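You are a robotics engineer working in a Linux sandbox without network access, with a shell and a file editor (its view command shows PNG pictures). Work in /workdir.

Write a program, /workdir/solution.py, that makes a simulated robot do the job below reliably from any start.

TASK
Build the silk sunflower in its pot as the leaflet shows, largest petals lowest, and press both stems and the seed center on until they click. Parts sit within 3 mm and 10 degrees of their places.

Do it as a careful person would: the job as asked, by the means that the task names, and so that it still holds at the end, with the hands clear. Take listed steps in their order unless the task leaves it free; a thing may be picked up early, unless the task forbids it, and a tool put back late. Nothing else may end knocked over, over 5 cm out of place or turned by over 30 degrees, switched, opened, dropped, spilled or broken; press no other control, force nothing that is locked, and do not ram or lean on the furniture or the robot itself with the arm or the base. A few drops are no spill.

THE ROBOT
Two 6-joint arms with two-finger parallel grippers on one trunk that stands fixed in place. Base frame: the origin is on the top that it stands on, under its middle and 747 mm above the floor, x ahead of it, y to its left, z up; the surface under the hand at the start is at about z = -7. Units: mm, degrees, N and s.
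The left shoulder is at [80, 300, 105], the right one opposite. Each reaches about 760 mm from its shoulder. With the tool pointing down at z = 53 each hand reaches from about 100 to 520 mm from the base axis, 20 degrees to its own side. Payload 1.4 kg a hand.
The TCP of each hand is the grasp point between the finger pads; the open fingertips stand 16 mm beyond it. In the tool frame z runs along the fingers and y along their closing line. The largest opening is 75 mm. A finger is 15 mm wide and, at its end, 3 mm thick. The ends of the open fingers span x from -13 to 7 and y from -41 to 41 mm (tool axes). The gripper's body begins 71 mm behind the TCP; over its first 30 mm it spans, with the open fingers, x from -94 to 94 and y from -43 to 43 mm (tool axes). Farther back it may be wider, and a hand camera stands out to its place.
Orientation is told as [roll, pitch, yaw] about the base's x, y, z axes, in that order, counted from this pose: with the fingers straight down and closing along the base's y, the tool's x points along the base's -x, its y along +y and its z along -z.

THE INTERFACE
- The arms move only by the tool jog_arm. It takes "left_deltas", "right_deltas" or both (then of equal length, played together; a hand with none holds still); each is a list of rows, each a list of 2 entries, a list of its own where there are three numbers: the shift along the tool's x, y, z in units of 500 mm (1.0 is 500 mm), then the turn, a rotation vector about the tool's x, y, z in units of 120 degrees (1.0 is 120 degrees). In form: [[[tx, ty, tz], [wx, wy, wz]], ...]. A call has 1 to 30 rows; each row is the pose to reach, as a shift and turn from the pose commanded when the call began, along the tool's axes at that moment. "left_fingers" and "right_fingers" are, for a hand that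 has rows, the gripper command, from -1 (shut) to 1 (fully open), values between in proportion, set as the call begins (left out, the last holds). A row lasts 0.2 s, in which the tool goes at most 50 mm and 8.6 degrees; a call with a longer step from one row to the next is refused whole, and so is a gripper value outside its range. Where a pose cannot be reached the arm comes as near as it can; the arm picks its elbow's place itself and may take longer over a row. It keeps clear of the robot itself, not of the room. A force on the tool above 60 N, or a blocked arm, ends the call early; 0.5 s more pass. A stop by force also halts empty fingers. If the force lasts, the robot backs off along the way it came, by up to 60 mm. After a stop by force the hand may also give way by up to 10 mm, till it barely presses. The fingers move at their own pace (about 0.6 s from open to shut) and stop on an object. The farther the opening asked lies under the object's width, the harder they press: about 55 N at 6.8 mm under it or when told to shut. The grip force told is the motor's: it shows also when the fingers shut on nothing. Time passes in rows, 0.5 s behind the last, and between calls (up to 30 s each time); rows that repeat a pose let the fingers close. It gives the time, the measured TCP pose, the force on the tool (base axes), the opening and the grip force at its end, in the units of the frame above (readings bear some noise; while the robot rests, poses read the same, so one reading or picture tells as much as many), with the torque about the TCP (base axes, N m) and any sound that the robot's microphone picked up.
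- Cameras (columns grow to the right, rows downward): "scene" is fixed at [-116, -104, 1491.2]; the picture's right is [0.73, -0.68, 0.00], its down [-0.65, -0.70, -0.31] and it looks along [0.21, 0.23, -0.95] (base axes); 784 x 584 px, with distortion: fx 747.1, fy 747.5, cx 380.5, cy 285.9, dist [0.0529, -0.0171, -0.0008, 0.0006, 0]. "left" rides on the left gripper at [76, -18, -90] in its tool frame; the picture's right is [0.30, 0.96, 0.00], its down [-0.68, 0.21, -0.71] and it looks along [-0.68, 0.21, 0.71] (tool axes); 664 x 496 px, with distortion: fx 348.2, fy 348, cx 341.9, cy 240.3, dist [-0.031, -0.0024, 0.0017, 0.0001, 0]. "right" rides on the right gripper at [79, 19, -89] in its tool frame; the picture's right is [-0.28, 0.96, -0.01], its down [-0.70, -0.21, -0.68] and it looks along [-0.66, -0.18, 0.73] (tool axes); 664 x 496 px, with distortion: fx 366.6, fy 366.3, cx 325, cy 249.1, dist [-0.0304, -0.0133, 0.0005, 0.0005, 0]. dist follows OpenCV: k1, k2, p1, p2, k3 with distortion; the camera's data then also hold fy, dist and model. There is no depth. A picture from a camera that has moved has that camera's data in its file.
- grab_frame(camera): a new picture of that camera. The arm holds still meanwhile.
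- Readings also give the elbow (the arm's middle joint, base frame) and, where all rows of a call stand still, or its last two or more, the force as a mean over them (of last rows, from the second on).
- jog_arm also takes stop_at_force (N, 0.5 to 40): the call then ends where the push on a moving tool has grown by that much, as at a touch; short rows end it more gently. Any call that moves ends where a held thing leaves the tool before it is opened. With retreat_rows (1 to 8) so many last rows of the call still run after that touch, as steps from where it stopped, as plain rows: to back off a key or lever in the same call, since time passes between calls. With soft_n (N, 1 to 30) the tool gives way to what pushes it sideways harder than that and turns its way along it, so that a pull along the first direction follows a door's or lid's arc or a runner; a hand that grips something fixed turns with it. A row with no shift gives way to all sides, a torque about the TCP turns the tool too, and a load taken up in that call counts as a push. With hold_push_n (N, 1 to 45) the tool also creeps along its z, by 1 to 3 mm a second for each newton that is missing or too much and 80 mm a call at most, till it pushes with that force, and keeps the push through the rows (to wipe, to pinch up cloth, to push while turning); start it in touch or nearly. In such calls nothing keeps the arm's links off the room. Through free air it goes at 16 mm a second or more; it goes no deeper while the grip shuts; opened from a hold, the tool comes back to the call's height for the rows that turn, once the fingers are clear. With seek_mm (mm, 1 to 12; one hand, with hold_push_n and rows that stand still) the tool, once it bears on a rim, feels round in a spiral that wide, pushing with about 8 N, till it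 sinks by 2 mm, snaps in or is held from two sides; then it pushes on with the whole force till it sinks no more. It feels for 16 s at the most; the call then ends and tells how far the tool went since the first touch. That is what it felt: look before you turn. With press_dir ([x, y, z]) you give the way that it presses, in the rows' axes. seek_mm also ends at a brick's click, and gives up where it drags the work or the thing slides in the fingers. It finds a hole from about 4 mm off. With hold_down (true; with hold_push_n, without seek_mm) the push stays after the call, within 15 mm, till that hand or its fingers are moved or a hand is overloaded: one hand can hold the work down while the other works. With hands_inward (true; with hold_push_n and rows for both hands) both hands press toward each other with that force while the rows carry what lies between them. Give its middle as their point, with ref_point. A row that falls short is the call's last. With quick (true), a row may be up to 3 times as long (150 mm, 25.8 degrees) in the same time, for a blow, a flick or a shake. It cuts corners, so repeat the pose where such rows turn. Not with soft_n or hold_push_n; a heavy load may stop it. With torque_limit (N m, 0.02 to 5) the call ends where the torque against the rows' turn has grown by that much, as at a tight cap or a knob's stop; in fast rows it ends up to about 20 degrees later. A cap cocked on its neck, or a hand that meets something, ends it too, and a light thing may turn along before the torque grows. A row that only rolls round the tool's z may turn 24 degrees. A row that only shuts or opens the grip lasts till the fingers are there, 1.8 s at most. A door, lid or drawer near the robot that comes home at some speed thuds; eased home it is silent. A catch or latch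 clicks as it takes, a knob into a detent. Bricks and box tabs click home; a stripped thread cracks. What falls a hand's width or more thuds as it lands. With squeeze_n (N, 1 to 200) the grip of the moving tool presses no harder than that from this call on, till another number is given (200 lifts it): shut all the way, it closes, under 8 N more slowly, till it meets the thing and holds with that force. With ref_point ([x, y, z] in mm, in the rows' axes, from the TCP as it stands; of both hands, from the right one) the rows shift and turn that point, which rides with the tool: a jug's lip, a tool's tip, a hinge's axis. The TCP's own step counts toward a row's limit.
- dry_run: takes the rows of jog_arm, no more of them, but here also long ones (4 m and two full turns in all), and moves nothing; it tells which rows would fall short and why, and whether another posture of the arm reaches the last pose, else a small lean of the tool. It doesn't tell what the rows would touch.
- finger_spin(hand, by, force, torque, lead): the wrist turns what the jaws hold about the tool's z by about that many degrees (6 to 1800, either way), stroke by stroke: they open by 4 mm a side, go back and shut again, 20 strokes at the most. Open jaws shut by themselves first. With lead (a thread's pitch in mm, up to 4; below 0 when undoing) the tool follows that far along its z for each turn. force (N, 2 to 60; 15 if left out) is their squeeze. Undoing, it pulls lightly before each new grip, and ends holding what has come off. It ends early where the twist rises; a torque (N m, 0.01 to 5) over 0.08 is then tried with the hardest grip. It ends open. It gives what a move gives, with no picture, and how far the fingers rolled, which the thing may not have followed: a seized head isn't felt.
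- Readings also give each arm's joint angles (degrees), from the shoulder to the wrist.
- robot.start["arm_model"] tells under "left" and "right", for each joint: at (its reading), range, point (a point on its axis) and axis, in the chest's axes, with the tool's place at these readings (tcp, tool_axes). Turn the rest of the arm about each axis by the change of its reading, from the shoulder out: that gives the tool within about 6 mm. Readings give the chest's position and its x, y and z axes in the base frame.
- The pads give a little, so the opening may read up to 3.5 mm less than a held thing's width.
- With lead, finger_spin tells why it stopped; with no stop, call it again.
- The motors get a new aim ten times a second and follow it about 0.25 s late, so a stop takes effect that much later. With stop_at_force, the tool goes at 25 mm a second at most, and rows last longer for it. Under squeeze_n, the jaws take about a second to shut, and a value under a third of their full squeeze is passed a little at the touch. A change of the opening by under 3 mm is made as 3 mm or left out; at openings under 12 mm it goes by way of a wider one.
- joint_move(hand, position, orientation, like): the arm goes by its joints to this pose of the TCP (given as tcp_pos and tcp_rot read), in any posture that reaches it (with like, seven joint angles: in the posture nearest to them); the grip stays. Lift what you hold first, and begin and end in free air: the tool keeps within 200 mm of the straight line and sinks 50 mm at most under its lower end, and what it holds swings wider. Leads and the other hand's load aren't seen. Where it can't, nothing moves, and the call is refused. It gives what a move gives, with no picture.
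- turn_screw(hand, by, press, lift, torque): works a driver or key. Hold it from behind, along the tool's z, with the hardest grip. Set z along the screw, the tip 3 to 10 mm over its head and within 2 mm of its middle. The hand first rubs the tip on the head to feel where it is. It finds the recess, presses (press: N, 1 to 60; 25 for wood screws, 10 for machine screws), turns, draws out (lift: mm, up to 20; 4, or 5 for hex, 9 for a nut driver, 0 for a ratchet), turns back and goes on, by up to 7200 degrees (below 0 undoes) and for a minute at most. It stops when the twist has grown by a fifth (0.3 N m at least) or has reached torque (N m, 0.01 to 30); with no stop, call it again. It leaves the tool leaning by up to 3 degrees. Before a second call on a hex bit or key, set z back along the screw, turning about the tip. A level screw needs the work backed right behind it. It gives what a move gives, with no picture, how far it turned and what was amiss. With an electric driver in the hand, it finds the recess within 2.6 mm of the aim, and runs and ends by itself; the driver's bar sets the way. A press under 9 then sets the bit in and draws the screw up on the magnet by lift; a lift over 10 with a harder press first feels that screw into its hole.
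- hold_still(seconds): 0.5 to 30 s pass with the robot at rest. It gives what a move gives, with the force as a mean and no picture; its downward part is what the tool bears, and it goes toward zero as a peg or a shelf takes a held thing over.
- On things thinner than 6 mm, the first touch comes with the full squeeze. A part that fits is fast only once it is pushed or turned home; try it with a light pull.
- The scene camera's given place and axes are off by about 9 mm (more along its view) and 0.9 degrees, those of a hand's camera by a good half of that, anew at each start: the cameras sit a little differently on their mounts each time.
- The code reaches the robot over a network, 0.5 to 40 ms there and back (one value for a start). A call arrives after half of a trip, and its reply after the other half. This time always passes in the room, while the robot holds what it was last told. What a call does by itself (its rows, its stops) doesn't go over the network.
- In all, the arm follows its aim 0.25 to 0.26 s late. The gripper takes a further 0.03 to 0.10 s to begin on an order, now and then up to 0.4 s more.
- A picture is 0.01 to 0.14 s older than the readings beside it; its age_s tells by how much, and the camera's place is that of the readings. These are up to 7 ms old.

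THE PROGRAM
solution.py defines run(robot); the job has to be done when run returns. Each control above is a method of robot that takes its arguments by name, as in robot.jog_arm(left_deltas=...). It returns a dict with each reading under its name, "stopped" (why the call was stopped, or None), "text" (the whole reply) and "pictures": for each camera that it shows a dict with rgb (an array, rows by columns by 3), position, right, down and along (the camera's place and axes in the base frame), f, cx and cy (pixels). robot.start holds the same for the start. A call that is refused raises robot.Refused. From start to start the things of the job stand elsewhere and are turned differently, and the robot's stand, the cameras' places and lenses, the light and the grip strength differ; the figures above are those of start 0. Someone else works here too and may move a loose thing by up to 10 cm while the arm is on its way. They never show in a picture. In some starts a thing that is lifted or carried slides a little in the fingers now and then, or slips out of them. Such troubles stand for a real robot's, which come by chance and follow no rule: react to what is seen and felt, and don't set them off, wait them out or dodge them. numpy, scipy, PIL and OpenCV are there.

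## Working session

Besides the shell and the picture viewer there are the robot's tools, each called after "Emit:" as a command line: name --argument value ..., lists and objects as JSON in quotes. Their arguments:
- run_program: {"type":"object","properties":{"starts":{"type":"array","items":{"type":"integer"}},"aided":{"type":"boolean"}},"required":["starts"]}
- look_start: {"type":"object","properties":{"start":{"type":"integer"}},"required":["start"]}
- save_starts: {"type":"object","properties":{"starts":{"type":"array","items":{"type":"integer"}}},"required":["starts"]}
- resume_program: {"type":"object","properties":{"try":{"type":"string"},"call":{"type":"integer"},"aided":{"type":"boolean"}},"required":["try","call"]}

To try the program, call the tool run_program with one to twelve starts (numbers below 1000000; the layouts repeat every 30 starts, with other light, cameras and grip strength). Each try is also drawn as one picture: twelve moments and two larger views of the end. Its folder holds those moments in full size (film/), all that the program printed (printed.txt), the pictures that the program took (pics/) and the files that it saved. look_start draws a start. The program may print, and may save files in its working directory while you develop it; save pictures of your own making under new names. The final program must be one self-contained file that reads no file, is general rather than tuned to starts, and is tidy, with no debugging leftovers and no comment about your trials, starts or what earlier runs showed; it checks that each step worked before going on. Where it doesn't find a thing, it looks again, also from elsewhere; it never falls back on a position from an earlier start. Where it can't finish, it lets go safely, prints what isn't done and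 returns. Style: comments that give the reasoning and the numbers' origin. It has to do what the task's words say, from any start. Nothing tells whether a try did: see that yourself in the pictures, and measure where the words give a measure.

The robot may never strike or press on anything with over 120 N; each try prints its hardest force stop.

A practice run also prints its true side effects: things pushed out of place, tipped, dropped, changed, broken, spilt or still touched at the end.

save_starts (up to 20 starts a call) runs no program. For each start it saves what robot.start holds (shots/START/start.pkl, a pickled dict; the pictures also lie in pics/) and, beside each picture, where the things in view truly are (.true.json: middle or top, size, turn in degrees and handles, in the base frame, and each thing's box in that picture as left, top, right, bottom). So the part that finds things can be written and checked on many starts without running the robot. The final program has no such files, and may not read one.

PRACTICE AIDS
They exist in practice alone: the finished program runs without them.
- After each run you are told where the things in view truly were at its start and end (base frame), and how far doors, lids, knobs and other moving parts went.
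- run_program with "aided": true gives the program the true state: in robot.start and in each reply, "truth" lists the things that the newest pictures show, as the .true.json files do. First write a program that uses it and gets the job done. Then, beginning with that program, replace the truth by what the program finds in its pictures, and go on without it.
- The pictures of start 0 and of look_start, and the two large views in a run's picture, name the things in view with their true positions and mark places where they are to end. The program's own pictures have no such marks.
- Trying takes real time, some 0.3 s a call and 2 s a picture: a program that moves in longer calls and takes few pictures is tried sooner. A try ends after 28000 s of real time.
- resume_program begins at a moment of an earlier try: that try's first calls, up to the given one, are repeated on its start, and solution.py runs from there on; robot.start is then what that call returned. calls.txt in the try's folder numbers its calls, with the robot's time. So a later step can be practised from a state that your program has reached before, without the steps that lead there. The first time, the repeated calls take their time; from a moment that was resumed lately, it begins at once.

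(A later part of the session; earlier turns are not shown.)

```bash
cd /workdir && cat dev/src/10_math.py dev/src/20_kin.py dev/src/30_room.py
```

```text
from contextlib import suppress
from functools import lru_cache

import cv2
import numpy as np
from scipy import ndimage
from scipy.spatial.transform import Rotation

UP = np.array([0.0, 0.0, 1.0])
TOOL_DOWN = np.diag([-1.0, 1.0, -1.0])  # tool axes at roll = pitch = yaw = 0


class Trouble(Exception):
    """A step did not work out; the message says what was seen or felt."""


class Lost(Trouble):
    """Trying again would not help."""


def turn(degrees):
    """Rotation matrix (or matrices) of a rotation vector in degrees."""
    return Rotation.from_rotvec(np.radians(np.asarray(degrees, float))).as_matrix()


def turn_of(matrix):
    return np.degrees(Rotation.from_matrix(matrix).as_rotvec())


def unit(v):
    return v / np.maximum(np.linalg.norm(v, axis=-1, keepdims=True), 1e-9)


def norm(v):
    return np.linalg.norm(v, axis=-1)


def wrap(degrees):
    return (degrees + 180.0) % 360.0 - 180.0


def level(bearing):
    """Level unit vector(s) at a bearing in degrees."""
    a = np.radians(bearing)
    return np.stack([np.cos(a), np.sin(a), 0 * a], -1)


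def bearing_of(v):
    return np.degrees(np.arctan2(v[..., 1], v[..., 0]))


def at_height(p, z):
    return np.array([p[0], p[1], z], float)


def tool_axes(yaw, lean):
    """Fingers swung from straight down toward the bearing `yaw`; the closing line stays level."""
    return turn(np.multiply.outer(yaw, UP)) @ turn(np.multiply.outer(lean, [0, -1, 0])) @ TOOL_DOWN


def angle_between(a, b):
    return np.degrees(np.arctan2(norm(np.cross(a, b)), a @ b))


def swing(a, b):
    """The shortest turn that takes the direction a to b."""
    return turn(unit(np.cross(a, b)) * angle_between(a, b))


# ---------------------------------------------------------------------------------------------
# Arm geometry. Lengths and ranges are those of robot.start["arm_model"], turned to the posture
# with the upper arm upright and the tool pointing down. The left arm mirrors the right one.
# ---------------------------------------------------------------------------------------------
SIDES = {"left": 1.0, "right": -1.0}
REAL_JOINTS = [0, 1, 3, 4, 5, 6]  # the third of the seven readings is a dummy
UPRIGHT = np.array([0.0, 0.0, 90.0, 90.0, 90.0, 0.0])
RANGES = np.array([[-148, 173], [-88, 118], [18, 175], [-88, 88], [2, 178], [-118, 118]], float)
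LINKS = np.array([[0, 0, 64], [20, 0, 41], [0, 0, 264], [245, 0, 60], [0, 0, -74], [0, 0, 0]], float)
WRIST_TO_TCP = np.array([44.0, 0.0, 166.3])  # tool axes
STIFFNESS = np.array([80.0, 80, 80, 10, 10, 10])  # N m per radian, from the torque told against the lag


def foot_of(side):
    return np.array([60.0, 300.0 * side, 0.0])


def chain(side, q):
    """Joint origins, joint axes, link frames and the tool pose for rows of joint angles."""
    q = np.atleast_2d(q)
    axes = np.array([[0, 0, -side], [0, 1, 0], [0, 1, 0], [0, 1, 0], [side, 0, 0], [0, 0, side]], float)
    p, R = np.tile(foot_of(side), (len(q), 1)), np.eye(3)[None]
    origins, frames = [], []
    for link, axis, angle in zip(LINKS, axes, (q - UPRIGHT).T):
        p = p + R @ link
        R = R @ turn(angle[:, None] * axis)
        origins.append(p)
        frames.append(R)
    origins, frames = np.stack(origins, 1), np.stack(frames, 1)
    R = R @ TOOL_DOWN
    return origins, np.einsum("nkij,kj->nki", frames, axes), frames, p + R @ WRIST_TO_TCP, R


def forward(side, q):
    p, R = chain(side, q)[3:]
    return (p[0], R[0]) if np.ndim(q) == 1 else (p, R)


def inverse(side, p, R):
    """Joint angles with the elbow up; NaN where out of reach. Axes 5 and 6 cross in the arm's plane."""
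    wrist = p - R @ WRIST_TO_TCP - foot_of(side)
    heading = bearing_of(wrist)
    M = turn(np.multiply.outer(-heading, UP)) @ R @ TOOL_DOWN
    pitch, roll = np.arctan2(M[..., 0, 2], M[..., 2, 2]), np.arctan2(M[..., 1, 0], M[..., 1, 1])
    sideways = -np.arcsin(np.clip(M[..., 1, 2], -1, 1))
    shoulder, upper, fore, drop = LINKS[0] + LINKS[1], LINKS[2, 2], LINKS[3], -LINKS[4, 2]
    out = norm(wrist[..., :2]) - shoulder[0] + drop * np.sin(pitch)
    high = wrist[..., 2] - shoulder[2] + drop * np.cos(pitch)
    span = np.hypot(out, high)
    cosine = (upper ** 2 + span ** 2 - fore @ fore) / (2 * upper * span)
    lift = np.arctan2(out, high) - np.arccos(np.where(np.abs(cosine) <= 1, cosine, np.nan))
    slope = np.arctan2(fore[2], fore[0]) - np.arctan2(high - upper * np.cos(lift), out - upper * np.sin(lift))
    angles = [-side * np.radians(heading), lift, slope - lift, pitch - slope, side * sideways, side * roll]
    return UPRIGHT + np.degrees(np.stack(angles, -1))


def joint_room(q):
    """Degrees left to the nearest joint stop; below zero where the posture is out of reach."""
    return np.nan_to_num(np.minimum(q - RANGES[:, 0], RANGES[:, 1] - q).min(-1), nan=-999.0)


def jacobian(side, q):
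    """Shift of the TCP (mm) and turn of the tool (degrees) for one degree of each joint."""
    origins, axes, _, p, _ = chain(side, q)
    return np.vstack([np.radians(np.cross(axes[0], p[0] - origins[0])).T, axes[0].T])


def push_offsets(side, q, spot, force):
    """How far (degrees) the motors must aim past q for the tool point `spot` to push with `force`."""
    origins, axes, _, p, R = chain(side, q)
    moment = np.cross(((p + (R @ spot[..., None])[..., 0])[:, None] - origins) / 1000, force)
    return np.degrees((moment * axes).sum(2) / STIFFNESS).reshape(np.shape(q))


def steady(side, q):
    """Whether the arm's weight holds the shoulder to its usual side of the gear play."""
    return gravity_torque(side, q)[..., 1] > 0.3


def gravity_torque(side, q):
    """Torque of the arm's own weight at each joint (N m), from rough link masses."""
    origins, axes, _, _, R = chain(side, q)
    masses = [(1.4, 1, origins[:, 1:3].mean(1)), (1.0, 2, origins[:, 2:4].mean(1)),
              (0.5, 3, origins[:, 4]), (0.9, 5, origins[:, 4] + R @ [5.0, 0.0, 70.0])]
    torque = np.zeros(origins.shape[:2])
    for kg, last, middle in masses:
        moment = np.cross((middle[:, None] - origins) / 1000, -9.8 * kg * UP)
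        torque[:, :last + 1] += (moment * axes).sum(2)[:, :last + 1]
    return torque if np.ndim(q) > 1 else torque[0]


# ---------------------------------------------------------------------------------------------
# Keeping clear: the arm is a set of balls, everything else a few simple solids.
# ---------------------------------------------------------------------------------------------
class Post:
    """An upright cylinder."""

    def __init__(self, place, radius, low, high):
        self.place, self.radius, self.low, self.high = np.array(place[:2], float), radius, low, high

    def distance(self, points):
        out = norm(points[..., :2] - self.place) - self.radius
        over = np.maximum(points[..., 2] - self.high, self.low - points[..., 2])
        return np.hypot(np.maximum(out, 0), np.maximum(over, 0)) + np.minimum(np.maximum(out, over), 0)


class Box:
    def __init__(self, middle, axes, half):
        self.middle, self.axes, self.half = np.array(middle, float), axes, np.array(half, float)

    def distance(self, points):
        out = np.abs((points - self.middle) @ self.axes) - self.half
        return norm(np.maximum(out, 0)) + np.minimum(out.max(-1), 0)


class Balls:
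    def __init__(self, middles, radii):
        self.middles, self.radii = middles, radii

    def distance(self, points):
        square = (points ** 2).sum(-1)[..., None] - 2 * points @ self.middles.T + (self.middles ** 2).sum(1)
        return (np.sqrt(np.maximum(square, 0)) - self.radii).min(-1)


class Plane:
    """Everything behind a plane whose normal points to the free side."""

    def __init__(self, normal, offset):
        self.normal, self.offset = np.array(normal, float), offset

    def distance(self, points):
        return points @ self.normal - self.offset


def distance_to(solids, points):
    return np.min([solid.distance(points) for solid in solids], 0)


# The robot's own fixed parts: the mast between the arms, the arms' feet and foot plates.
STAND = ([Post([0, 0], 62, -20, 130), Post([-15, 0], 50, 130, 900)]
         + [Post(foot_of(side), 48, -20, 135) for side in SIDES.values()]
         + [Box(foot_of(side) + [0, 0, 8], np.eye(3), [38, 102, 16]) for side in SIDES.values()])

# Rows of x, y, z, radius in the tool frame, read off pictures of one hand taken by the other.
# A finger's y counts outward from its pad. The fingertips have to come close to things, so their
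# balls are SAFE_GAP smaller than they are.
SAFE_GAP = 7.0
FINGER_BALLS = np.array([[0, 1.5, 11, -3], [-2, 2, 4, 0], [-5, 3, -5, 3], [-10, 5, -18, 10], [-3, 9, -33, 12],
                         [-28, 8, -30, 13], [-4, 15, -54, 17], [-32, 13, -52, 18], [-60, 12, -56, 17],
                         [-88, 10, -58, 14]], float)
BODY_BALLS = np.array([[x, y, -78, 20] for x in (-10, -44, -80) for y in (-28, 0, 28)]
                      + [[-44, 0, z, 33] for z in (-105, -135, -165)]
                      + [[x, 0, -118 + x / 10, 12] for x in (0, 25, 50)], float)
CAMERA_BALL = np.array([5.0, 0.0, -16.0, 19.0])  # the housing, from the told place of the lens


def hand_balls(opening, camera):
    fingers = [(FINGER_BALLS + [0, opening / 2, 0, 0]) * [1, sign, 1, 1] for sign in (1, -1)]
    return np.vstack([CAMERA_BALL + [*camera, 0], *fingers, BODY_BALLS])


def arm_balls(arm, q, hand):
    """Middles (postures, balls, 3) and radii: the hand's balls, then wrist, forearm and upper arm."""
    origins, _, frames, p, R = chain(arm.side, q)
    middles = [p[:, None] + hand[:, :3] @ R.transpose(0, 2, 1),
               (origins[:, 4] + frames[:, 3] @ [65.0, 0, 0])[:, None], origins[:, 3:4]]
    radii = [hand[:, 3], [40, 45]]
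    for start, end, first, radius in ((2, 3, 0.0, 42.0), (1, 2, 0.5, 32.0)):
        share = np.linspace(first, 0.85, 5)[:, None]
        middles.append(origins[:, start, None] * (1 - share) + origins[:, end, None] * share)
        radii.append(np.full(5, radius))
    return (np.concatenate(middles, 1) - arm.foot) @ arm.tilt.T + arm.foot, np.concatenate(radii)


def clearance(arm, q, hand, solids):
    """Least gap (mm) for each posture."""
    middles, radii = arm_balls(arm, q, hand)
    count = len(hand)
    own = norm(middles[:, :count, None] - middles[:, None, -5:]) - radii[:count, None] - radii[-5:]
    return np.min([own.min((1, 2)),
                   # The robot's own guard stops it well before the camera meets the shoulder.
                   Post(arm.foot, 85, 60, 170).distance(middles[:, 0]) - radii[0],
                   (distance_to(solids, middles) - radii).min(1)], 0)


# How far (mm) the hand moves for one degree of each joint, roughly; spaces the checks on a path.
JOINT_STRIDE = np.array([7.0, 7.0, 6.5, 4.0, 3.0, 2.0])


def between(a, b, stride):
    count = int(norm((b - a) * JOINT_STRIDE) / stride) + 2
    return a + np.linspace(0, 1, count)[:, None] * (b - a)


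def find_path(start, goal, gap_at, margin, rng):
    """Joint waypoints that keep `margin`; near an end that has less, as much as that end has."""
    ends = np.array([start, goal])
    end_gaps = np.minimum(gap_at(ends), margin) - 2

    def free(a, b):
        q = between(a, b, 12)
        away = norm((q[:, None] - ends) * JOINT_STRIDE)
        return bool(np.all(gap_at(q) >= np.minimum((end_gaps + 0.15 * away).min(1), margin)))

    if free(start, goal):
        return [goal]
    low = np.maximum(np.minimum(start, goal) - [25, 45, 45, 40, 10, 10], RANGES[:, 0] + 6)
    high = np.minimum(np.maximum(start, goal) + [25, 10, 25, 25, 10, 10], RANGES[:, 1] - 6)
    trees = [[[start]], [[goal]]]  # each node is kept as its way from the root
    for attempt in range(1500):
        grown, other = trees[attempt % 2], trees[1 - attempt % 2]
        aim = rng.uniform(low, high)
        way = min(grown, key=lambda w: norm((w[-1] - aim) * JOINT_STRIDE))
        step = aim - way[-1]
        node = way[-1] + step * min(1.0, rng.uniform(40, 250) / norm(step * JOINT_STRIDE))
        if not upright_enough(node) or not free(way[-1], node):
            continue
        grown.append(way + [node])
        for meet in sorted(other, key=lambda w: norm((w[-1] - node) * JOINT_STRIDE))[:2]:
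            if free(node, meet[-1]):
                path = way + [node] + meet[::-1]
                return straighten(path[::-1] if attempt % 2 else path, free)
    raise Trouble("no clear way for the arm")


def upright_enough(q):
    """The fingers point down or ahead, and the wrist stays in front of the arm's foot."""
    pitch = 180 - q[..., 1:4].sum(-1)
    return (pitch > -15) & (pitch < 70) & (chain(1.0, q * [0, 1, 1, 1, 1, 1])[0][:, 4, 0] > 120)


def straighten(path, free):
    out, here = [], 0
    while here < len(path) - 1:
        here = next(k for k in range(len(path) - 1, here, -1) if k == here + 1 or free(path[here], path[k]))
        out.append(path[here])
    return out
```

```bash
cd /workdir && cat dev/src/40_arm.py dev/src/50_view.py dev/src/60_calib.py
```

```text
# ---------------------------------------------------------------------------------------------
# One arm: what its readings mean, and how to bring it somewhere.
# ---------------------------------------------------------------------------------------------
# A link lies at its motor's reading plus an offset (new at each start), a sag under the arm's
# weight and half the gear play behind the last motion. These numbers come from camera fits.
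SAG = np.array([0.0, 0.046, 0.055, 0.29, 0.87, 1.0])  # degrees per N m
PLAY = np.array([0.135, 0.015, 0.0, 0.0, 0.06, 0.035])  # degrees; weight holds joints 2 to 4 to one side
FOOT_TILT = np.array([0.0, -1.05, 0.0])  # the first joint's axis leans back against the table
FULL_OPENING = 75.0
ROW_MM, ROW_DEGREES = 32.0, 7.0  # well under the limits of 50 mm and 8.6 degrees
TOUCH_LAG = 1.8  # degrees; friction alone leaves a joint up to 1.3 behind, so this is a push of 2 to 4 N


class Arm:
    def __init__(self, rig, name):
        self.rig, self.name, self.side = rig, name, SIDES[name]
        self.foot = foot_of(self.side)
        self.offset, self.sag, self.play = np.zeros(6), SAG.copy(), np.zeros(6)
        self.tilt = turn(FOOT_TILT)
        self.reading = None
        self.opening = FULL_OPENING  # as last ordered
        self.held = None  # a Thing in the tool frame
        self.source = None  # the held thing as it lay on the table
        self.way_out = None  # the height to which the hand has to rise straight before it travels
        self.note(rig.robot.start)
        self.command = p, R = forward(self.side, self.reading)
        picture = rig.robot.start["pictures"][name]
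        self.told_mount = R.T @ (picture["position"] - p), R.T @ camera_axes(picture)
        self.mount = self.told_mount
        self.rest = self.reading  # where it waits while the other arm works

    def note(self, reply):
        """Merge the rounded pose and joint readings, and follow the play in the gears."""
        name = self.name
        q = np.array(reply[name + "_joint angles"], float)[REAL_JOINTS]
        p, R = forward(self.side, q)
        told = Rotation.from_euler("xyz", reply[name + "_tcp_rot"], degrees=True).as_matrix() @ TOOL_DOWN
        misfit = np.r_[reply[name + "_tcp_pos"] - p, turn_of(told @ R.T), np.zeros(6)]
        q = q + np.linalg.lstsq(np.vstack([jacobian(self.side, q), np.eye(6)]), misfit, rcond=None)[0]
        if self.reading is not None:
            self.play = np.clip(self.play - (q - self.reading), -PLAY, PLAY)
        self.reading = q
        self.force = np.array(reply.get(name + "_mean force", reply[name + "_force"]), float)
        self.width = float(reply[name + "_gripper_width"])

    def true_joints(self, reading, play=0.0):
        return reading + self.offset + self.sag * gravity_torque(self.side, reading) + play

    def reading_for(self, q):
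        return 2 * q - self.true_joints(q)

    def pose_at(self, q):
        p, R = forward(self.side, q)
        return (p - self.foot) @ self.tilt.T + self.foot, self.tilt @ R

    @property
    def q(self):
        return self.true_joints(self.reading, self.play)

    @property
    def pose(self):
        return self.pose_at(self.q)

    @property
    def lag(self):
        return inverse(self.side, *self.command) - self.reading

    def point(self, spot):
        p, R = self.pose
        return p + R @ spot

    def solve(self, p, R):
        """True joint angles for tool poses, and the degrees that the motors have left to a stop."""
        q = inverse(self.side, (p - self.foot) @ self.tilt + self.foot, self.tilt.T @ R)
        q = np.where(np.isnan(q), -360.0, q)
        return q, joint_room(self.reading_for(q))

    def reach(self, p, R):
        q, room = self.solve(p, R)
        if np.min(room) < 0.3:
            raise Trouble("a pose is out of the %s arm's reach" % self.name)
        return q

    def heading(self, point):
        return bearing_of(point - self.foot)

    def load(self):
        return np.zeros((0, 4)) if self.held is None else self.held.balls()

    def hand(self, opening=0.0):
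        return np.vstack([hand_balls(max(self.width, self.opening, opening), self.told_mount[0]), self.load()])

    def balls(self, q):
        middles, radii = arm_balls(self, q, self.hand())
        return middles[0], radii

    def gaps(self, q, hand, without=()):
        return clearance(self, q, hand, self.rig.solids(self, without) + self.rig.bounds(without))

    def choose_rest(self):
        """Folded up, and swung as far outward as the room allows."""
        headings = self.side * np.arange(60.0, -21, -10)
        q = inverse(self.side, self.foot + 215 * level(headings) + 310 * UP, tool_axes(headings, 42.0))
        gaps = clearance(self, q, self.hand(FULL_OPENING), [*self.rig.fixed.values(), *self.rig.bounds()])
        self.rest = q[np.argmax(np.minimum(gaps, 50).round())]

    def send(self, poses, opening=None, **options):
        """Command tool poses as the motors read them, 30 rows at most."""
        p0, R0 = self.command
        rows = [[(R0.T @ (p - p0) / 500).tolist(), (turn_of(R0.T @ R) / 120).tolist()] for p, R in poses]
        if opening is not None:
            self.opening = min(opening, FULL_OPENING)
            options[self.name + "_fingers"] = 2 * self.opening / FULL_OPENING - 1
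        try:
            reply = self.rig.note(self.rig.robot.jog_arm(**{self.name + "_deltas": rows}, **options))
        except self.rig.robot.Refused as refusal:
            raise Trouble("a move was refused (%s)" % refusal) from refusal
        if reply["stopped"] or "out of reach" in reply["text"]:
            self.command = forward(self.side, self.reading)
            raise Trouble("the %s arm fell short (%s)" % (self.name, reply["stopped"] or "out of reach"))
        self.command = poses[-1]
        # A joint that turned back within the call has its play on the side of its last long stretch.
        joints = inverse(self.side, *map(np.array, zip(*poses)))
        for q in joints:
            self.play = np.where(np.abs(joints[-1] - q) > 1.5, PLAY * np.sign(q - joints[-1]), self.play)

    def drive(self, corners, speed=1.0, opening=None):
        """Go through motor postures, easing in and out, and come to rest."""
        corners = [inverse(self.side, *self.command), *corners]
        fine = np.vstack([between(a, b, 3) for a, b in zip(corners, corners[1:])])
        p, R = forward(self.side, fine)
        turned = norm(turn_of(R[1:] @ R[:-1].transpose(0, 2, 1)))
        effort = np.r_[0, np.cumsum(np.maximum(norm(np.diff(p, axis=0)) / ROW_MM, turned / ROW_DEGREES))] / speed
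        pace = np.r_[0.35, 0.8, np.ones(max(int(np.ceil(effort[-1] - 2.15)), 0)), 0.75, 0.25, 0.0]
        marks = np.cumsum(pace) / pace.sum() * effort[-1]
        poses = list(zip(*forward(self.side, np.stack([np.interp(marks, effort, joint) for joint in fine.T], 1))))
        for first in range(0, len(poses), 30):
            self.send(poses[first:first + 30], opening if first == 0 else None)

    def travel(self, q, opening=None, margin=25.0):
        """Go to a true posture round whatever is in the way."""
        self.withdraw()
        hand = self.hand(opening or 0.0)
        path = find_path(self.q, q, lambda x: self.gaps(x, hand), margin, self.rig.rng)
        self.drive([self.reading_for(q) for q in path], 1.0 if self.held is None else 0.7, opening)
        # Friction leaves the tool to either side of its command, so over many free moves the
        # readings also tell where the command lies.
        (p, R), (p1, R1) = self.command, forward(self.side, self.reading)
        self.command = p + 0.1 * (p1 - p), turn(0.1 * turn_of(R1 @ R.T)) @ R

    def approach(self, p, R, opening=None):
        """Go to a pose from which the hand will work straight down."""
        self.travel(self.reach(p, R), opening)
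        self.way_out = p[2]

    def withdraw(self):
        if self.way_out is not None:
            p, R = self.pose
            heights = np.linspace(p[2], max(self.way_out, p[2]), 12)
            room = self.solve(p + (heights - p[2])[:, None] * UP, np.tile(R, (12, 1, 1)))[1]
            top = heights[max(np.cumprod(room > 0.5).sum() - 1, 0)]
            if top > p[2] + 3:
                self.line(at_height(p, top), R)
            self.way_out = None

    def line(self, p, R=None, speed=0.4, opening=None):
        """Go straight to a true tool pose."""
        p0, R0 = self.pose
        turning = np.zeros(3) if R is None else turn_of(R @ R0.T)
        shares = np.linspace(0, 1, int(max(norm(p - p0) / 10, norm(turning) / 5)) + 2)[1:, None]
        self.drive(self.reading_for(self.reach(p0 + shares * (p - p0), turn(shares * turning) @ R0)), speed, opening)

    def nudge(self, shift):
        p, R = self.pose_at(self.true_joints(inverse(self.side, *self.command)))
        self.send([forward(self.side, self.reading_for(self.reach(p + shift, R)))])

    def centre(self, spot, goal, within=0.45):
        """Bring the tool point `spot` over the goal. The joints stick and slip, so it takes tries."""
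        for attempt in range(14):
            error = goal - self.point(spot)
            if norm(error[:2]) < within + 0.03 * attempt and abs(error[2]) < 2.0:
                return
            self.nudge(error * [0.7, 0.7, 0.4])

    def creep(self, spot, goal, step=2.0, slack=0.0):
        """Move `spot` straight down or up to the goal, steering by the readings; False if it is held up.

        Errors under `slack` are let be: once a part is on its peg, the peg knows better.
        """
        way = np.sign(goal[2] - self.point(spot)[2])
        for _ in range(int(abs(goal[2] - self.point(spot)[2]) / step) + 25):
            error = goal - self.point(spot)
            if way * error[2] < 0.6:
                return True
            if np.abs(self.lag).max() > TOUCH_LAG:
                break
            aside = error[:2] * 0.7 * max(1 - slack / max(norm(error[:2]), 1e-6), 0)
            self.nudge(np.r_[np.clip(aside, -2, 2), way * np.clip(0.6 * way * error[2], 0.8, step)])
        return False

    def relax(self):
        """Take the push off: command the place where the tool is."""
        self.drive([self.reading], 0.4)

    def fingers(self, opening, squeeze=None):
        self.send([self.command] * 7, opening, **({} if squeeze is None else {"squeeze_n": squeeze}))

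    def look(self):
        return View(self.rig.picture(self.name), self)


# ---------------------------------------------------------------------------------------------
# Pictures
# ---------------------------------------------------------------------------------------------
# A whole finger and its carriage as faces n . (x, y from the pad, z) <= d, to tell what they hide.
FINGER_FACES = [np.array([[0, -1, 0, 0], [0, 0, 1, 15], [1, 0, 0.06, 6.8], [-0.8, 0, 0.6, 14], [0, 0.95, 0.3, 7.2]]),
                np.array([[0, 0, 1, -62], [1, 0, 0, 15], [-1, 0, 0, 100]], float)]


def behind_fingers(eye, points, opening, margin=1.2):
    """Whether the fingers cut the lines from the eye to the points (all in the tool frame)."""
    hidden = np.zeros(points.shape[:-1], bool)
    for sign in (1, -1):
        for faces in FINGER_FACES:
            normals = faces[:, :3] * [1, sign, 1]
            closing = (points - eye) @ normals.T + 1e-9
            share = (faces[:, 3] + margin + faces[:, 1] * opening / 2 - normals @ eye) / closing
            enter, leave = np.where(closing < 0, share, 0).max(-1), np.where(closing > 0, share, 1).min(-1)
            hidden |= np.maximum(enter, 0) < np.minimum(leave, 1)
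    return hidden


def camera_axes(picture):
    u, _, v = np.linalg.svd(np.array([picture["right"], picture["down"], picture["along"]], float).T)
    return u @ v


class View:
    """A picture with its lens and its camera's place; for a hand camera, the calibrated place."""

    def __init__(self, picture, arm=None):
        self.rgb = np.ascontiguousarray(picture["rgb"][..., :3], np.uint8)
        self.smooth = cv2.GaussianBlur(self.rgb.astype(np.float32), (0, 0), 0.6)
        self.focal = np.array([picture["f"], picture.get("fy", picture["f"])], float)
        self.centre = np.array([picture["cx"], picture["cy"]], float)
        self.dist = np.array(picture.get("dist", np.zeros(5)), float)
        self.place, self.axes = np.array(picture["position"], float), camera_axes(picture)
        self.arm = arm
        if arm is not None:
            R = self.axes @ arm.told_mount[1].T
            self.reading = inverse(arm.side, self.place - R @ arm.told_mount[0], R)
            self.play, self.width = arm.play.copy(), arm.width
            self.relocate()

    def relocate(self):
        arm = self.arm
        self.tool = p, R = arm.pose_at(arm.true_joints(self.reading, self.play))
        self.place, self.axes = p + R @ arm.mount[0], R @ arm.mount[1]

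    def bend(self, xy):
        k1, k2, p1, p2, k3 = self.dist
        x, y = xy[..., 0], xy[..., 1]
        r2 = np.minimum(x * x + y * y, 2.5)  # the polynomial folds back far outside the picture
        k = 1 + r2 * (k1 + r2 * (k2 + r2 * k3))
        return np.stack([x * k + 2 * p1 * x * y + p2 * (r2 + 2 * x * x),
                         y * k + 2 * p2 * x * y + p1 * (r2 + 2 * y * y)], -1)

    def pixels(self, points):
        c = (points - self.place) @ self.axes
        return self.bend(c[..., :2] / np.maximum(c[..., 2:], 1e-3 * norm(c)[..., None])) * self.focal + self.centre

    def flat(self, pixels):
        """Where a pinhole camera with unit focal length would show these pixels."""
        seen = (np.asarray(pixels, float) - self.centre) / self.focal
        xy = seen
        for _ in range(6):
            xy = xy + seen - self.bend(xy)
        return xy

    def rays(self, pixels):
        xy = self.flat(pixels)
        return unit(np.concatenate([xy, np.ones_like(xy[..., :1])], -1) @ self.axes.T)

    def on_level(self, pixels, z):
        rays = self.rays(pixels)
        return self.place + rays * ((z - self.place[2]) / np.minimum(rays[..., 2:], -1e-3))

    def inside(self, pixels, border=2):
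        high = np.array(self.rgb.shape[1::-1]) - 1 - border
        return np.all((pixels >= border) & (pixels <= high), -1)

    def shows(self, points):
        """Whether points lie in the picture and are not hidden by this hand's fingers."""
        shown = self.inside(self.pixels(points), 5)
        if self.arm is not None:
            p, R = self.tool
            shown &= ~behind_fingers(self.arm.mount[0], (points - p) @ R, self.width)
        return shown

    def zoom(self, point):
        """Pixels per mm at a point."""
        return self.focal[0] / max((point - self.place) @ self.axes[:, 2], 1.0)


# ---------------------------------------------------------------------------------------------
# Calibration. The readings are off by degrees, the fits are a millimetre wide. So each start
# begins with pictures from many postures; the joint offsets and the cameras' mounts are those
# that make the same specks (leaflet, parts, room) line up in all of them.
# ---------------------------------------------------------------------------------------------
# Spreads of the unknowns: joint offsets, mount shift (mm), mount turn, foot tilt (degrees), sag.
SPREAD = np.array([0.7, 0.5, 0.5, 2.2, 1.2, 2.7] + [5.0] * 3 + [0.4] * 3 + [0.25] * 2 + [0.008, 0.02, 0.04])
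WOBBLE = 0.04  # degrees that a joint is off in one picture alone; now and then it is far more


def speck_tracks(views):
    """Specks seen in three or more views: view numbers, speck numbers, pinhole coordinates."""
    sift = cv2.SIFT_create(1100, contrastThreshold=0.02)
    found = []
    for view in views:
        keys, looks = sift.detectAndCompute(cv2.cvtColor(view.rgb, cv2.COLOR_RGB2GRAY), None)
        if looks is None:
            keys, looks = [], np.ones((0, 128), np.float32)
        pixels = np.array([key.pt for key in keys]).reshape(-1, 2) - 0.25  # SIFT's doubling shifts them
        found.append((view.flat(pixels), np.sqrt(looks / np.maximum(looks.sum(1, keepdims=True), 1))))
    parent = {}

    def root(node):
        while parent.setdefault(node, node) != node:
            node = parent[node]
        return node

    for i, (xy_i, looks_i) in enumerate(found):
        for j, (xy_j, looks_j) in enumerate(found[:i]):
            if min(len(xy_i), len(xy_j)) < 20:
                continue
            apart = np.sqrt(np.maximum(2 - 2 * looks_i @ looks_j.T, 0))
            best, two = apart.argmin(1), np.partition(apart, 1, axis=1)
            good = (two[:, 0] < 0.75 * two[:, 1]) & (apart.argmin(0)[best] == np.arange(len(best)))
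            good &= norm(xy_i - xy_j[best]) > 0.01  # specks on the fingers ride along
            good = np.flatnonzero(good)
            if len(good) < 16:
                continue
            _, agree = cv2.findEssentialMat(xy_i[good], xy_j[best[good]], np.eye(3), cv2.USAC_ACCURATE,
                                            0.999, 0.8 / views[i].focal[0])
            if agree is not None and agree.sum() >= 14:
                for k in good[agree[:, 0] > 0]:
                    parent[root((i, k))] = root((j, best[k]))
    tracks = {}
    for node in parent:
        tracks.setdefault(root(node), []).append(node)
    tracks = [t for t in tracks.values() if len({i for i, _ in t}) == len(t) >= 3]
    if len(tracks) < 100:
        raise Trouble("too few specks to calibrate the arms")
    return (np.array([i for t in tracks for i, _ in t]), np.repeat(np.arange(len(tracks)), list(map(len, tracks))),
            np.array([found[i][0][k] for t in tracks for i, k in t]))


def cross_matrix(v):
    return np.cross(np.eye(3), v[..., None, :])


def calibrate(arms, views, tracks=None):
    """Bundle adjustment. Sets the arms' offsets and mounts; gives the well-seen specks' places."""
    which, speck, seen = tracks or speck_tracks(views)
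    size, count = len(SPREAD), speck[-1] + 1
    owner = np.array([arms.index(view.arm) for view in views])
    readings, plays = np.array([v.reading for v in views]), np.array([v.play for v in views])
    focal = np.array([view.focal[0] for view in views])[which, None]
    columns = np.c_[size * owner[which, None] + np.arange(size), size * len(arms) + 6 * which[:, None] + np.arange(6)]

    def cameras(x):
        places, axes = np.zeros((len(views), 3)), np.zeros((len(views), 3, 3))
        for k, (arm, part) in enumerate(zip(arms, x)):
            arm.offset, arm.tilt = part[:6].copy(), turn(FOOT_TILT + [*part[12:14], 0])
            arm.sag = SAG + [0, *part[14:], 0, 0]
            arm.mount = arm.told_mount[0] + part[6:9], turn(part[9:12]) @ arm.told_mount[1]
            mine = owner == k
            p, R = arm.pose_at(arm.true_joints(readings[mine], plays[mine] + wobble[mine]))
            places[mine], axes[mine] = p + R @ arm.mount[0], R @ arm.mount[1]
        return places, axes

    def by_speck(values):
        return np.add.reduceat(values, np.searchsorted(speck, np.arange(count)))

    x, wobble = np.zeros((len(arms), size)), np.zeros((len(views), 6))
    places, axes = cameras(x)
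    # First guess: the depth along a speck's first ray at which its other rays pass nearest.
    rays = unit(np.einsum("nij,nj->ni", axes[which], np.c_[seen, np.ones(len(seen))]))
    first = np.searchsorted(speck, np.arange(count))
    tries = places[which[first], None] + np.geomspace(150, 5000, 40)[:, None] * rays[first, None]
    misses = by_speck(norm(unit(tries[speck] - places[which, None]) - rays[:, None]))
    points = tries[np.arange(count), misses.argmin(1)]

    for step in range(32):
        moves = []
        for k in range(size):
            nudged = cameras(x + 1e-3 * np.eye(size)[k])
            moves.append(np.c_[nudged[0] - places, np.radians(turn_of(nudged[1] @ axes.transpose(0, 2, 1)))] / 1e-3)
        moves = np.stack(moves, -1)
        sight = points[speck] - places[which]
        c = np.einsum("nji,nj->ni", axes[which], sight)
        depth = np.maximum(c[:, 2:], 30)
        error = (c[:, :2] / depth - seen) * focal
        # Wrong matches lose their say as the tolerance shrinks from 25 px to the specks' own noise.
        weight = 1 / np.sqrt(1 + (norm(error) / max(0.5, 25 * 0.82 ** step)) ** 2) / 0.6
        lens = np.concatenate([np.tile(np.eye(2), (len(c), 1, 1)), -(c[:, :2] / depth)[..., None]], 2)
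        d_point = (weight[:, None] * focal / depth)[..., None] * lens @ axes[which].transpose(0, 2, 1)
        d_own = np.concatenate([-d_point, d_point @ cross_matrix(sight)], 2) @ moves[which]
        d_arms = np.zeros((len(c), 2, x.size + wobble.size))
        np.put_along_axis(d_arms, columns[:, None], np.concatenate([d_own, d_own[..., :6]], 2), 2)
        misfit = (error * weight[:, None])[..., None]
        damping = (3 / norm(points - places.mean(0)))[:, None, None] ** 2 * np.eye(3)
        inverse_point = np.linalg.inv(by_speck(d_point.transpose(0, 2, 1) @ d_point) + damping)
        mixed, pull = by_speck(d_point.transpose(0, 2, 1) @ d_arms), by_speck(d_point.transpose(0, 2, 1) @ misfit)
        # The specks' places are eliminated first (Schur complement), which leaves a small system.
        prior = np.r_[np.tile(SPREAD, len(arms)) ** -2.0, 1 / (WOBBLE ** 2 + wobble.ravel() ** 2 / 4)]
        flat, shared = d_arms.reshape(-1, len(prior)), (inverse_point @ mixed).reshape(-1, len(prior))
        normal = flat.T @ flat + np.diag(prior) - shared.T @ mixed.reshape(shared.shape)
        slope = flat.T @ misfit.ravel() + prior * np.r_[x.ravel(), wobble.ravel()] - shared.T @ pull.ravel()
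        change = -np.linalg.solve(normal, slope)
        points -= (inverse_point @ (pull + mixed @ change[:, None]))[..., 0]
        x += change[:x.size].reshape(x.shape)
        wobble += change[x.size:].reshape(wobble.shape)
        places, axes = cameras(x)

    for view in views:
        view.relocate()
    good = norm(error) < 1.5
    if min(good[owner[which] == k].sum() for k in range(len(arms))) < 300:
        raise Trouble("the pictures do not agree well enough to calibrate the arms")
    spread = np.sqrt(np.trace(inverse_point, axis1=1, axis2=2))
    DEBUG.update(x=x, cov=np.linalg.inv(normal), err=norm(error), which=which, wobble=wobble)
    return points[(by_speck(good.astype(int)) >= 3) & (spread < 5)]
```

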